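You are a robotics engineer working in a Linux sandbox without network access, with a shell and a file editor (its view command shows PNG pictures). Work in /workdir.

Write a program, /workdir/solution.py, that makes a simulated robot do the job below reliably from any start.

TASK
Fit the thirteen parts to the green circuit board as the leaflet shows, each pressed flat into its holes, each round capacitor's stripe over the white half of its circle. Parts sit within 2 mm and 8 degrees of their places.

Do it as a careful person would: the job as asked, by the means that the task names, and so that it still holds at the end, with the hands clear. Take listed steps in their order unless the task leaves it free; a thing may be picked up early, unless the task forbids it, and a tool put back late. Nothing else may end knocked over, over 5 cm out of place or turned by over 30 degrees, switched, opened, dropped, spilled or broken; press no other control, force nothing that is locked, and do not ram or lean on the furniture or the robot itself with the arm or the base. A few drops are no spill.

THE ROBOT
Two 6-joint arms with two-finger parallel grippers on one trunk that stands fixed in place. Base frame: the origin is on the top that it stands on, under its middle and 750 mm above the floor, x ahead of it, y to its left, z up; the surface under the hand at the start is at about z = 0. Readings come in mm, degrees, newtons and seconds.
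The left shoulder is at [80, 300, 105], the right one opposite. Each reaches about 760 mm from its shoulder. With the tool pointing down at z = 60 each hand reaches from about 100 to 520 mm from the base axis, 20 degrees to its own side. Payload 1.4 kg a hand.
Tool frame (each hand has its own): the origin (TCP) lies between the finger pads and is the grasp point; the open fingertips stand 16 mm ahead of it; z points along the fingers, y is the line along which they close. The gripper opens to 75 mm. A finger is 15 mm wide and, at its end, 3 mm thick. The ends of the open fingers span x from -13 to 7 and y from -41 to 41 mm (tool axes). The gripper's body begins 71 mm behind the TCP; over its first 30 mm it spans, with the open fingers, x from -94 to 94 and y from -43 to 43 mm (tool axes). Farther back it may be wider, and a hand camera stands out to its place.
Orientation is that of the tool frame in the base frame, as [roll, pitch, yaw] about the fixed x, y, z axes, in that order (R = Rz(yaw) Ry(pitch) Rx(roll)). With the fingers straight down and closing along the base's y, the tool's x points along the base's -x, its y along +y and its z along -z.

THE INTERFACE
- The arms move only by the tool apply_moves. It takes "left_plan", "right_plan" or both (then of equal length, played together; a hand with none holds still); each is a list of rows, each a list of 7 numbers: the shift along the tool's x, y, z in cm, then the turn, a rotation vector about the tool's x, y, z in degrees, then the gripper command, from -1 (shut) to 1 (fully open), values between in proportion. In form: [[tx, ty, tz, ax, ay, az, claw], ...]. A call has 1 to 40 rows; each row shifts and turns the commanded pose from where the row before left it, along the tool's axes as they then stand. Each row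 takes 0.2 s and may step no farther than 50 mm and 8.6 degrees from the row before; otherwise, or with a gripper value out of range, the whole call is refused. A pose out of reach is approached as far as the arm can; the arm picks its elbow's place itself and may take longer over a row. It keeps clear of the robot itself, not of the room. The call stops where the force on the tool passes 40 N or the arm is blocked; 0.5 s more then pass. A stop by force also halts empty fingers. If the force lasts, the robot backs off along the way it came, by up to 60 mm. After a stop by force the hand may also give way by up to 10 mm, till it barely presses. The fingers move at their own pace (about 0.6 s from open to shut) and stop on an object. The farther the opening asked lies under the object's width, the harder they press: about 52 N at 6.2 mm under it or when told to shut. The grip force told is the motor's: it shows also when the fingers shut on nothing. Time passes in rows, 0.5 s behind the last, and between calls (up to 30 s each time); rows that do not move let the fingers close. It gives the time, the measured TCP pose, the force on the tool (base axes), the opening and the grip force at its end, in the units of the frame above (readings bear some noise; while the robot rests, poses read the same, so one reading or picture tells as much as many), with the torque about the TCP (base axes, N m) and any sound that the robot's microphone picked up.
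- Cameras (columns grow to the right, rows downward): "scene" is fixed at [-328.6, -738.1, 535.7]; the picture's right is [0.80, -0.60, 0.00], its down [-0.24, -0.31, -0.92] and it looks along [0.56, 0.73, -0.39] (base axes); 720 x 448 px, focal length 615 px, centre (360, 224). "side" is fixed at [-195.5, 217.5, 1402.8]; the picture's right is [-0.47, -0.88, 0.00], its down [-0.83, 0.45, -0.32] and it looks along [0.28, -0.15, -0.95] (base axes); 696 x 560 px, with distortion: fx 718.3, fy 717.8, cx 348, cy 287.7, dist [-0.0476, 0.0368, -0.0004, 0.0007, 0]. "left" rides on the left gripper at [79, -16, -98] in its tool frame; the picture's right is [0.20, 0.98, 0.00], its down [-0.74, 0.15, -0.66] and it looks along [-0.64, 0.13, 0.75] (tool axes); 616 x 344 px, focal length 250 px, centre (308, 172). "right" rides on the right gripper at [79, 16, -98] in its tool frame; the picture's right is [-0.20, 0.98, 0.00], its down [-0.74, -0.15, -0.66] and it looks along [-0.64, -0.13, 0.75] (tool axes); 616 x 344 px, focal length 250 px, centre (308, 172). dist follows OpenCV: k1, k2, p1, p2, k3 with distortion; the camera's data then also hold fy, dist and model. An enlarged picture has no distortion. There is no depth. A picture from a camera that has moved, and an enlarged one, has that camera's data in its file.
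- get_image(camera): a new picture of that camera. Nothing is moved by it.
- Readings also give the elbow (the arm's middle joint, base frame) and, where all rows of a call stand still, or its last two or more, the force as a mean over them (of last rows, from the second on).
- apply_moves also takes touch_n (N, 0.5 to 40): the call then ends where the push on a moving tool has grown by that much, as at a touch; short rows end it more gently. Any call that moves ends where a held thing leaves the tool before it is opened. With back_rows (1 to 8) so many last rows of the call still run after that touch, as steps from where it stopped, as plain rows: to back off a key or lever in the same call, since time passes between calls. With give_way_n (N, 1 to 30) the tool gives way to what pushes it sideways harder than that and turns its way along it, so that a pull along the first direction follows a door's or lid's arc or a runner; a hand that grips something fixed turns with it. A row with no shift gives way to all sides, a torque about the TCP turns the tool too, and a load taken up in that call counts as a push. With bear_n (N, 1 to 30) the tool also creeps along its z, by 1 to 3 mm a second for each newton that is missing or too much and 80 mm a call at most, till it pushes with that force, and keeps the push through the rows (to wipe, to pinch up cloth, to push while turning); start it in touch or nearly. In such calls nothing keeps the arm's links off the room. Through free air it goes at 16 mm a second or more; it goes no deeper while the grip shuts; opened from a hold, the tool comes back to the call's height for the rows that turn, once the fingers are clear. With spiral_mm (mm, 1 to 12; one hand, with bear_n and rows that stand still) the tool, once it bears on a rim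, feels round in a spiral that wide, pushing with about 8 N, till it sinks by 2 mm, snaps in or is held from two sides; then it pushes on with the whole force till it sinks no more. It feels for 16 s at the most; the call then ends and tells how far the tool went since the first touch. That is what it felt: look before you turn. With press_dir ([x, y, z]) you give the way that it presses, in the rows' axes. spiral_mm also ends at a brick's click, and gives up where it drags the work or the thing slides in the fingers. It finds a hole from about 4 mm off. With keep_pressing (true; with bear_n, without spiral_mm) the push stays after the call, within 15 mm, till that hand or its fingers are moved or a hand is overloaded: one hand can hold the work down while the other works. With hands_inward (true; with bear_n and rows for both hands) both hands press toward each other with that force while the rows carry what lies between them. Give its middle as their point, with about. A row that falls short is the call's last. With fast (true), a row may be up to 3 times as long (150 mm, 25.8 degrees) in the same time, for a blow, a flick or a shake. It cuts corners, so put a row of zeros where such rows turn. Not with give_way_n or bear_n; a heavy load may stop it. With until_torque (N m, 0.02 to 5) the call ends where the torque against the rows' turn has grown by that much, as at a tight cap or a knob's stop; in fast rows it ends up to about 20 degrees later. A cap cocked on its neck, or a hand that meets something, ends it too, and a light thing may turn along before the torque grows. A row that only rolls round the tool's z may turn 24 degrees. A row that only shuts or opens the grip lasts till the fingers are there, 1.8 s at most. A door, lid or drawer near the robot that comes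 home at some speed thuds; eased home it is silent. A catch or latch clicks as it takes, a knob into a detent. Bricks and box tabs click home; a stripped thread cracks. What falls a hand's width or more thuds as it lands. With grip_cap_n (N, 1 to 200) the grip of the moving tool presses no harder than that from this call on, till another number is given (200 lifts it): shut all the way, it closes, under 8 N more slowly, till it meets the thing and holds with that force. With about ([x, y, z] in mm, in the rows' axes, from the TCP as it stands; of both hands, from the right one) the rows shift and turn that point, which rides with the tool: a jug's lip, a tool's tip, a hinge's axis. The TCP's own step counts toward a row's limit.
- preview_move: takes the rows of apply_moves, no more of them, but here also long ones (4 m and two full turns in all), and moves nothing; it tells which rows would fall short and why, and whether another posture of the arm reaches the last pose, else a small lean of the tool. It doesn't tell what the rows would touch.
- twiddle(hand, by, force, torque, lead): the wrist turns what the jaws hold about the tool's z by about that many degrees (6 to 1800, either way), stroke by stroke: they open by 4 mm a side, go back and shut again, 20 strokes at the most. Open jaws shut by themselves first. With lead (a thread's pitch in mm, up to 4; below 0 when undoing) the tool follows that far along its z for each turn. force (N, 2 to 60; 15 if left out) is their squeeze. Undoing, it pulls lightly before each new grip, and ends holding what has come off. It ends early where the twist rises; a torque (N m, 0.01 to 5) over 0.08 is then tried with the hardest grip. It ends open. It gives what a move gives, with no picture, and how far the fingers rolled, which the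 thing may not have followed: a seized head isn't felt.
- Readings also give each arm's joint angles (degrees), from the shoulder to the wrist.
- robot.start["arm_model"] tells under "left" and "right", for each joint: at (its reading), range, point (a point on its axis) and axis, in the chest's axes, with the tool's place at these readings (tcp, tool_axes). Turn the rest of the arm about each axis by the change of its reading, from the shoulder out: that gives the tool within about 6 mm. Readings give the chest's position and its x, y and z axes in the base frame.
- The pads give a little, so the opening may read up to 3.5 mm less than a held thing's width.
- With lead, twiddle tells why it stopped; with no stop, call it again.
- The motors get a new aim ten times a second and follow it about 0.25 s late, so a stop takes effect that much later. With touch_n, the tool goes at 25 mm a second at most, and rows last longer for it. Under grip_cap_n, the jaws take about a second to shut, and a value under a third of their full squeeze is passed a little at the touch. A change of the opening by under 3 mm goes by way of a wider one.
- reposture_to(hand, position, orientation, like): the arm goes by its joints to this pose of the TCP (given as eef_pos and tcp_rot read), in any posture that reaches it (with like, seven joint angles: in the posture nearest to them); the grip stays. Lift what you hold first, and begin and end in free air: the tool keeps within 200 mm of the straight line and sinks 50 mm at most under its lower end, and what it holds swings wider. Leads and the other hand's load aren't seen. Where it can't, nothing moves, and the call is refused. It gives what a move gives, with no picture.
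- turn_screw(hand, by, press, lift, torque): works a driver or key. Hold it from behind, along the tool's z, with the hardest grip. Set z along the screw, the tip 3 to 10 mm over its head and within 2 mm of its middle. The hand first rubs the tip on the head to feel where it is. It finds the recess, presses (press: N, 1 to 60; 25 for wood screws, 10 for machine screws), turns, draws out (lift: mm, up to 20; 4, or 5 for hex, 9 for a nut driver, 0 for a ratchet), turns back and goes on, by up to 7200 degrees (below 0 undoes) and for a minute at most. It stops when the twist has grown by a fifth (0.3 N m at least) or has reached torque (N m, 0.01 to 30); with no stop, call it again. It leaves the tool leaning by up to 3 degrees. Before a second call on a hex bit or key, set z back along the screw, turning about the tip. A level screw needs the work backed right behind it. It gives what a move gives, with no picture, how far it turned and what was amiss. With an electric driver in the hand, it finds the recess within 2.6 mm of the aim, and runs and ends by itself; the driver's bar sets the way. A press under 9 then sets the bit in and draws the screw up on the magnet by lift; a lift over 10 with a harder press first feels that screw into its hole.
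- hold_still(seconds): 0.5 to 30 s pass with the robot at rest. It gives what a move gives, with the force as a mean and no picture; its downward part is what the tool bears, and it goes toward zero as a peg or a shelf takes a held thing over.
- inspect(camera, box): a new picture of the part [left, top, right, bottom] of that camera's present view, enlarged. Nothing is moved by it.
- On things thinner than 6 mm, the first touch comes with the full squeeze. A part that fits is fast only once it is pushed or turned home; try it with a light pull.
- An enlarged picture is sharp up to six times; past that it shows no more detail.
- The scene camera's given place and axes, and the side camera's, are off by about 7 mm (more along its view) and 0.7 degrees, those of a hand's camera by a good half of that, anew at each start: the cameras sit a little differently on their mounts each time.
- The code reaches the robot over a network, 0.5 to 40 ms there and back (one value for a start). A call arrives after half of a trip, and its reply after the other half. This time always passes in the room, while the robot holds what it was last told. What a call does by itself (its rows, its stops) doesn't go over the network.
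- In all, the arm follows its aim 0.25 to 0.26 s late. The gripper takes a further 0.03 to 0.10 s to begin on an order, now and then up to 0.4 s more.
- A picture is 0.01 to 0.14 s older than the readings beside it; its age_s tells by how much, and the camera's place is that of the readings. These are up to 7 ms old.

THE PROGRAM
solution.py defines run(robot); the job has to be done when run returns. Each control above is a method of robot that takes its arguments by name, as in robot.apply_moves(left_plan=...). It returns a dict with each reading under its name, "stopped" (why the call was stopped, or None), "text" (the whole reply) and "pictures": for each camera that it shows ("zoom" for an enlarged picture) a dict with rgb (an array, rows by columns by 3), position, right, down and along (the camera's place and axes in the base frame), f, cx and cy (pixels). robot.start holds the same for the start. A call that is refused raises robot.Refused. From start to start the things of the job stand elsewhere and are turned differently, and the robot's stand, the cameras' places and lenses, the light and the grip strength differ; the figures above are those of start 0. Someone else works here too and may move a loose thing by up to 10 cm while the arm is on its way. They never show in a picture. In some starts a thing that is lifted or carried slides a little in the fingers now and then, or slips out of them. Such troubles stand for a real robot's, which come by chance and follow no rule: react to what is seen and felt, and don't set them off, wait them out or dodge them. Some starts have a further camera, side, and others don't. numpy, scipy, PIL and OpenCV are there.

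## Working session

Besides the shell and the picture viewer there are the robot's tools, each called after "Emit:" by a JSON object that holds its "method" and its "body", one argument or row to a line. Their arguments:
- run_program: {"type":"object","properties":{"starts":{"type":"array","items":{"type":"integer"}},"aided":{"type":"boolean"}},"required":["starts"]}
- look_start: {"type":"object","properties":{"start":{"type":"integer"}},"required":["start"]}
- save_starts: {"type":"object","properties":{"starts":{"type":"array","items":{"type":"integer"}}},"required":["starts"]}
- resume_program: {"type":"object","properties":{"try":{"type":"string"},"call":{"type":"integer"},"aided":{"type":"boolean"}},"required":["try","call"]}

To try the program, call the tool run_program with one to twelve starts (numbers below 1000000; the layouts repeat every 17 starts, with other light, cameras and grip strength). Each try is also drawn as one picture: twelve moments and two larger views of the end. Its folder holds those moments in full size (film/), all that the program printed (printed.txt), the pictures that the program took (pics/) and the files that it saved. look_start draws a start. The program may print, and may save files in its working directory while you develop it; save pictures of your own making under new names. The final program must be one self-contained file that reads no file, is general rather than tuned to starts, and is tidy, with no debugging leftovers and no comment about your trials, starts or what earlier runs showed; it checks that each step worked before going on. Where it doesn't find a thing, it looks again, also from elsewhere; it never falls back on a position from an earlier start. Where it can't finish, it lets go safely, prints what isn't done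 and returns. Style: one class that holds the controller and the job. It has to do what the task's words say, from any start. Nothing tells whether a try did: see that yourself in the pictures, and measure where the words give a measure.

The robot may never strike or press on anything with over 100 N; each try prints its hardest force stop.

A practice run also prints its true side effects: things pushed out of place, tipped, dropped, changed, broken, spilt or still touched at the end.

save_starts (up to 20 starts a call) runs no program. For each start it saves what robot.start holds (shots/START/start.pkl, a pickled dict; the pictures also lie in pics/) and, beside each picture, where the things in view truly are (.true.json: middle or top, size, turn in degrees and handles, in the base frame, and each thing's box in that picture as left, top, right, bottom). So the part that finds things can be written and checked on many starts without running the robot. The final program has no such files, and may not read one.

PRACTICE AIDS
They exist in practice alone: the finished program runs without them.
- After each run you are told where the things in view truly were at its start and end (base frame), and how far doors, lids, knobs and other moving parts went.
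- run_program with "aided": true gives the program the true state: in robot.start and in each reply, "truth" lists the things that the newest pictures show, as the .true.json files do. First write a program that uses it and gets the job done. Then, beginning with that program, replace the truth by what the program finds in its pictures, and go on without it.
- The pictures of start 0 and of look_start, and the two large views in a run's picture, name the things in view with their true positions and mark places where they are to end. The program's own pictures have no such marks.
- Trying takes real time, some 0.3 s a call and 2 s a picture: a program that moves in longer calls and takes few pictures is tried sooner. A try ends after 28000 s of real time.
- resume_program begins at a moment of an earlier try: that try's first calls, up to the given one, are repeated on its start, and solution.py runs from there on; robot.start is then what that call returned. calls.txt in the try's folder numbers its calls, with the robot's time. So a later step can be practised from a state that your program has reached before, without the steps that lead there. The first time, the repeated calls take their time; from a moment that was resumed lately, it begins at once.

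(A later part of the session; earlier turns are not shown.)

View /tmp/a329.png

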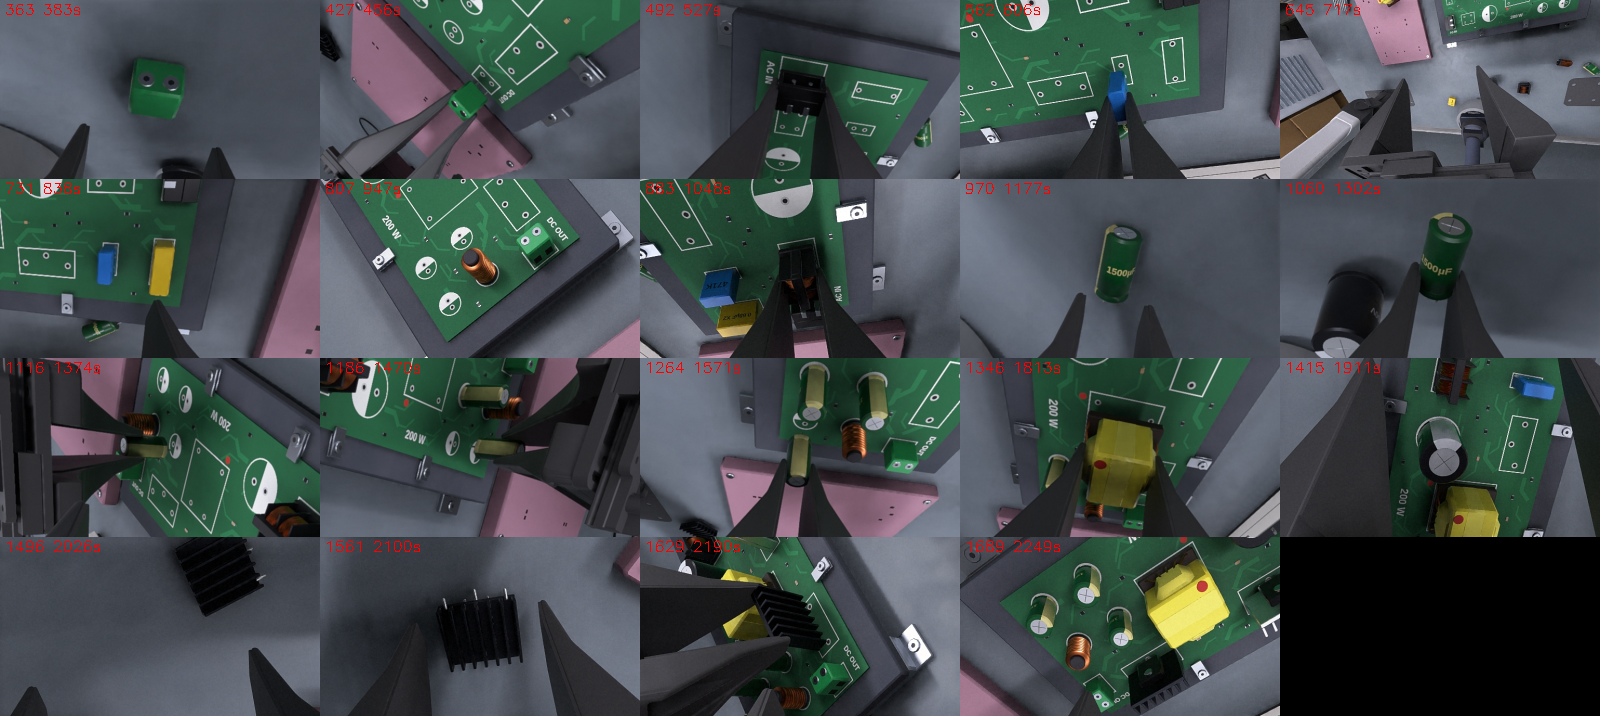

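View /tmp/a312.png

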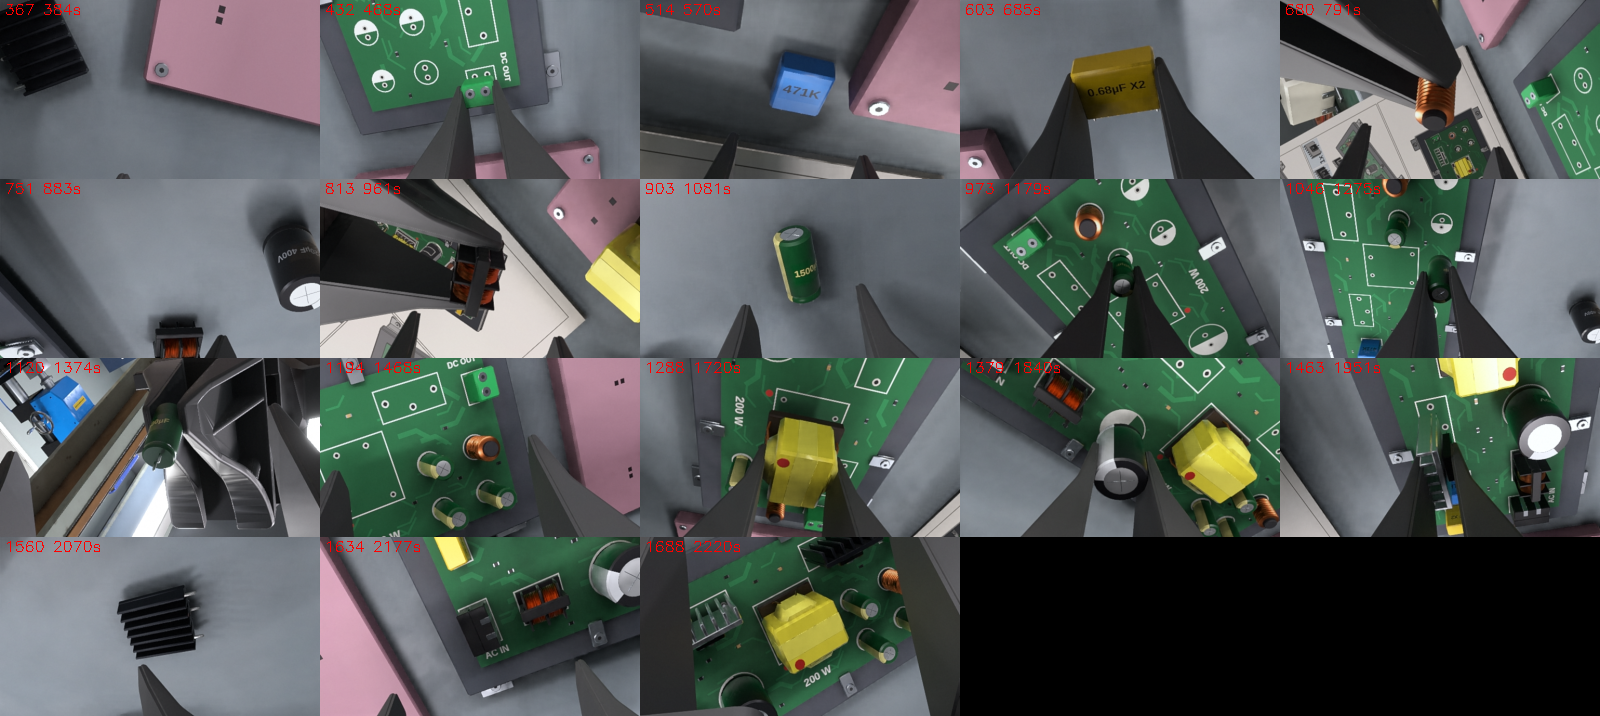

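View /tmp/a313.png

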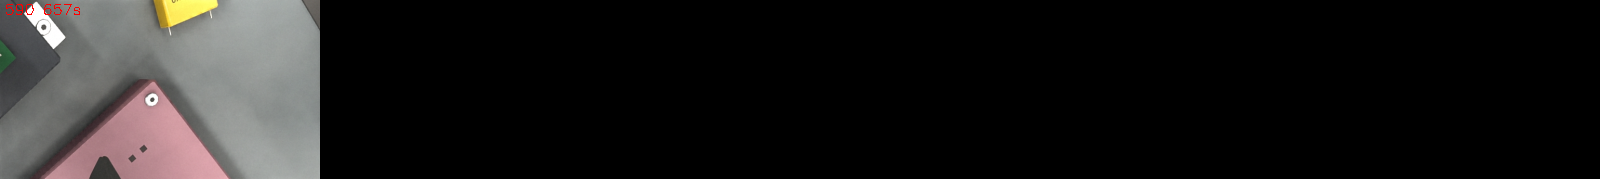

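View /tmp/a333.png

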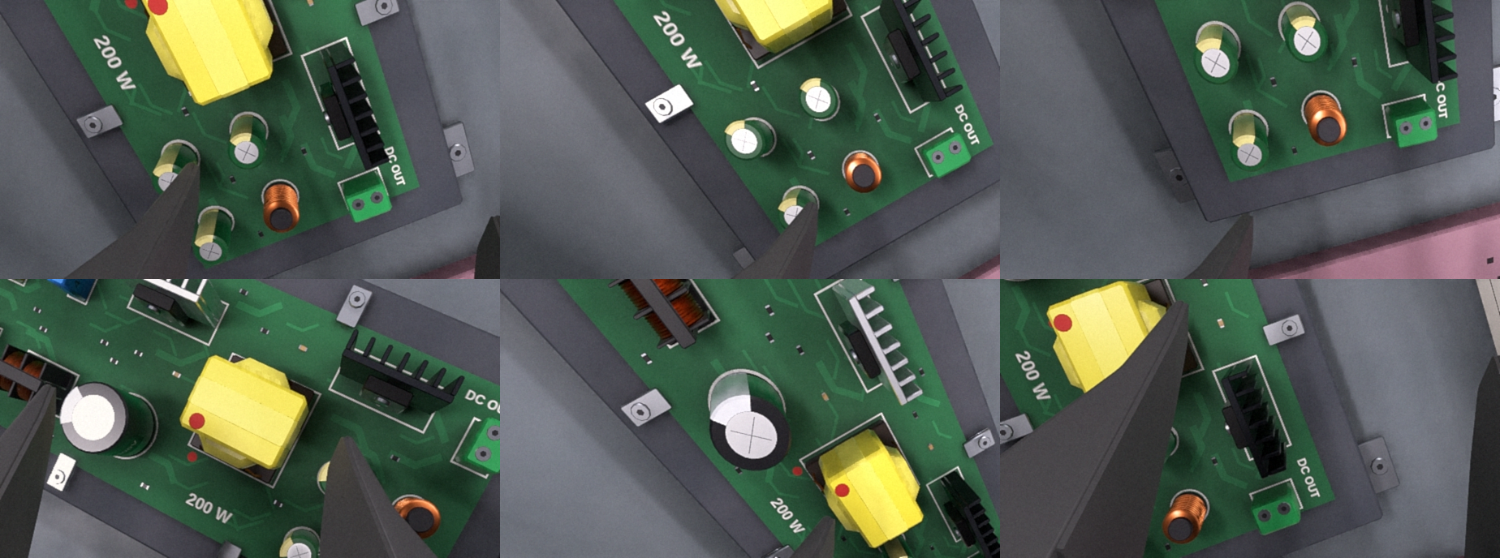

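```bash
cd /workdir && cmp solution.py final_046.py && echo identical && python3 -c "import ast;t=ast.parse(open('solution.py').read());print([ (type(n).__name__, getattr(n,'name',None)) for n in t.body if isinstance(n,(ast.ClassDef,ast.FunctionDef))])" && wc -l solution.py && grep -nE "open\(|truth|pickle|imwrite|imread|np\.load|np\.save" solution.py | head
```

```text
identical
[('FunctionDef', 'unit'), ('FunctionDef', 'rot'), ('FunctionDef', 'rotvec'), ('FunctionDef', 'pose'), ('FunctionDef', 'shift'), ('FunctionDef', 'turn'), ('FunctionDef', 'twist'), ('FunctionDef', 'untwist'), ('FunctionDef', 'inv'), ('FunctionDef', 'carry'), ('FunctionDef', 'angle_between'), ('FunctionDef', 'distance'), ('FunctionDef', 'blend'), ('FunctionDef', 'batches'), ('FunctionDef', 'wrap'), ('FunctionDef', 'axis_rot'), ('FunctionDef', 'chain'), ('FunctionDef', 'forward'), ('FunctionDef', 'inverse'), ('FunctionDef', 'gravity_torque'), ('FunctionDef', 'push_leads'), ('FunctionDef', 'camera_mount'), ('FunctionDef', 'corners'), ('FunctionDef', 'bevelled'), ('FunctionDef', 'lathe'), ('FunctionDef', 'faces_of'), ('FunctionDef', 'bundle'), ('FunctionDef', 'hidden'), ('FunctionDef', 'piece'), ('FunctionDef', 'pins'), ('FunctionDef', 'mark'), ('FunctionDef', 'build_model'), ('FunctionDef', 'capacitor_model'), ('FunctionDef', 'part_model'), ('FunctionDef', 'resting_poses'), ('FunctionDef', 'build_kind'), ('FunctionDef', 'finger_points'), ('FunctionDef', 'finger_screen'), ('FunctionDef', 'project'), ('FunctionDef', 'sample'), ('FunctionDef', 'in_picture'), ('FunctionDef', 'tones'), ('FunctionDef', 'seen_edges'), ('FunctionDef', 'seen_spots'), ('FunctionDef', 'unscreened'), ('FunctionDef', 'screened'), ('FunctionDef', 'trace_edges'), ('FunctionDef', 'doubts'), ('FunctionDef', 'belief'), ('FunctionDef',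 'refine'), ('FunctionDef', 'ramp'), ('FunctionDef', 'grey_tint'), ('FunctionDef', 'paint_odds'), ('FunctionDef', 'close_up'), ('FunctionDef', 'cue_maps'), ('FunctionDef', 'spiral_directions'), ('FunctionDef', 'sketches'), ('FunctionDef', 'rough_scores'), ('FunctionDef', 'climb'), ('FunctionDef', 'best_slide'), ('FunctionDef', 'paint_score'), ('FunctionDef', 'polish'), ('FunctionDef', 'best_fit'), ('FunctionDef', 'pin_evidence'), ('FunctionDef', 'settle_twins'), ('FunctionDef', 'rough_poses'), ('FunctionDef', 'find_pose'), ('FunctionDef', 'improve'), ('FunctionDef', 'settle_roll'), ('FunctionDef', 'pin_roll'), ('FunctionDef', 'convincing'), ('FunctionDef', 'follow_part'), ('FunctionDef', 'rectangle'), ('FunctionDef', 'arc'), ('FunctionDef', 'board_lines'), ('FunctionDef', 'board_model'), ('FunctionDef', 'flatten'), ('FunctionDef', 'green_of'), ('FunctionDef', 'board_candidates'), ('FunctionDef', 'match_print'), ('FunctionDef', 'locate_board'), ('FunctionDef', 'block'), ('FunctionDef', 'gaps'), ('FunctionDef', 'as_balls'), ('FunctionDef', 'place_balls'), ('FunctionDef', 'ball_gaps'), ('FunctionDef', 'finger_skin'), ('FunctionDef', 'finger_balls'), ('FunctionDef', 'hand_balls'), ('FunctionDef', 'arm_balls'), ('FunctionDef', 'stand_blocks'), ('FunctionDef', 'rod_gaps'), ('FunctionDef', 'guard_gap'), ('FunctionDef', 'joint_path'), ('FunctionDef', 'error_causes'), ('FunctionDef', 'arm_model'), ('FunctionDef', 'friction_lag'), ('FunctionDef', 'usual_lead'), ('FunctionDef', 'sighting'), ('FunctionDef', 'fit_errors'), ('FunctionDef', 'grasp_width'), ('FunctionDef', 'grasps'), ('FunctionDef', 'pad_cover'), ('FunctionDef', 'shortfall'), ('FunctionDef', 'hold_cost'), ('FunctionDef', 'squared'), ('FunctionDef', 'part_block'), ('FunctionDef', 'skin_gaps'), ('FunctionDef', 'way_up'),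 ('FunctionDef', 'hand_gaps'), ('FunctionDef', 'roomiest'), ('FunctionDef', 'varied'), ('FunctionDef', 'unrolled'), ('FunctionDef', 'seating'), ('FunctionDef', 'sits_well'), ('FunctionDef', 'floor_heights'), ('FunctionDef', 'fixture_blocks'), ('FunctionDef', 'find_leaflet'), ('FunctionDef', 'card_block'), ('FunctionDef', 'back_blocks'), ('FunctionDef', 'bench_cells'), ('FunctionDef', 'covered'), ('FunctionDef', 'block_screen'), ('FunctionDef', 'sight_weights'), ('FunctionDef', 'chart_bench'), ('FunctionDef', 'blob_depths'), ('FunctionDef', 'blob_blocks'), ('FunctionDef', 'footprint'), ('ClassDef', 'Trouble'), ('ClassDef', 'NoWay'), ('ClassDef', 'Stopped'), ('ClassDef', 'Blocked'), ('ClassDef', 'Missing'), ('ClassDef', 'BoardFitter'), ('FunctionDef', 'run')]
2970 solution.py
```

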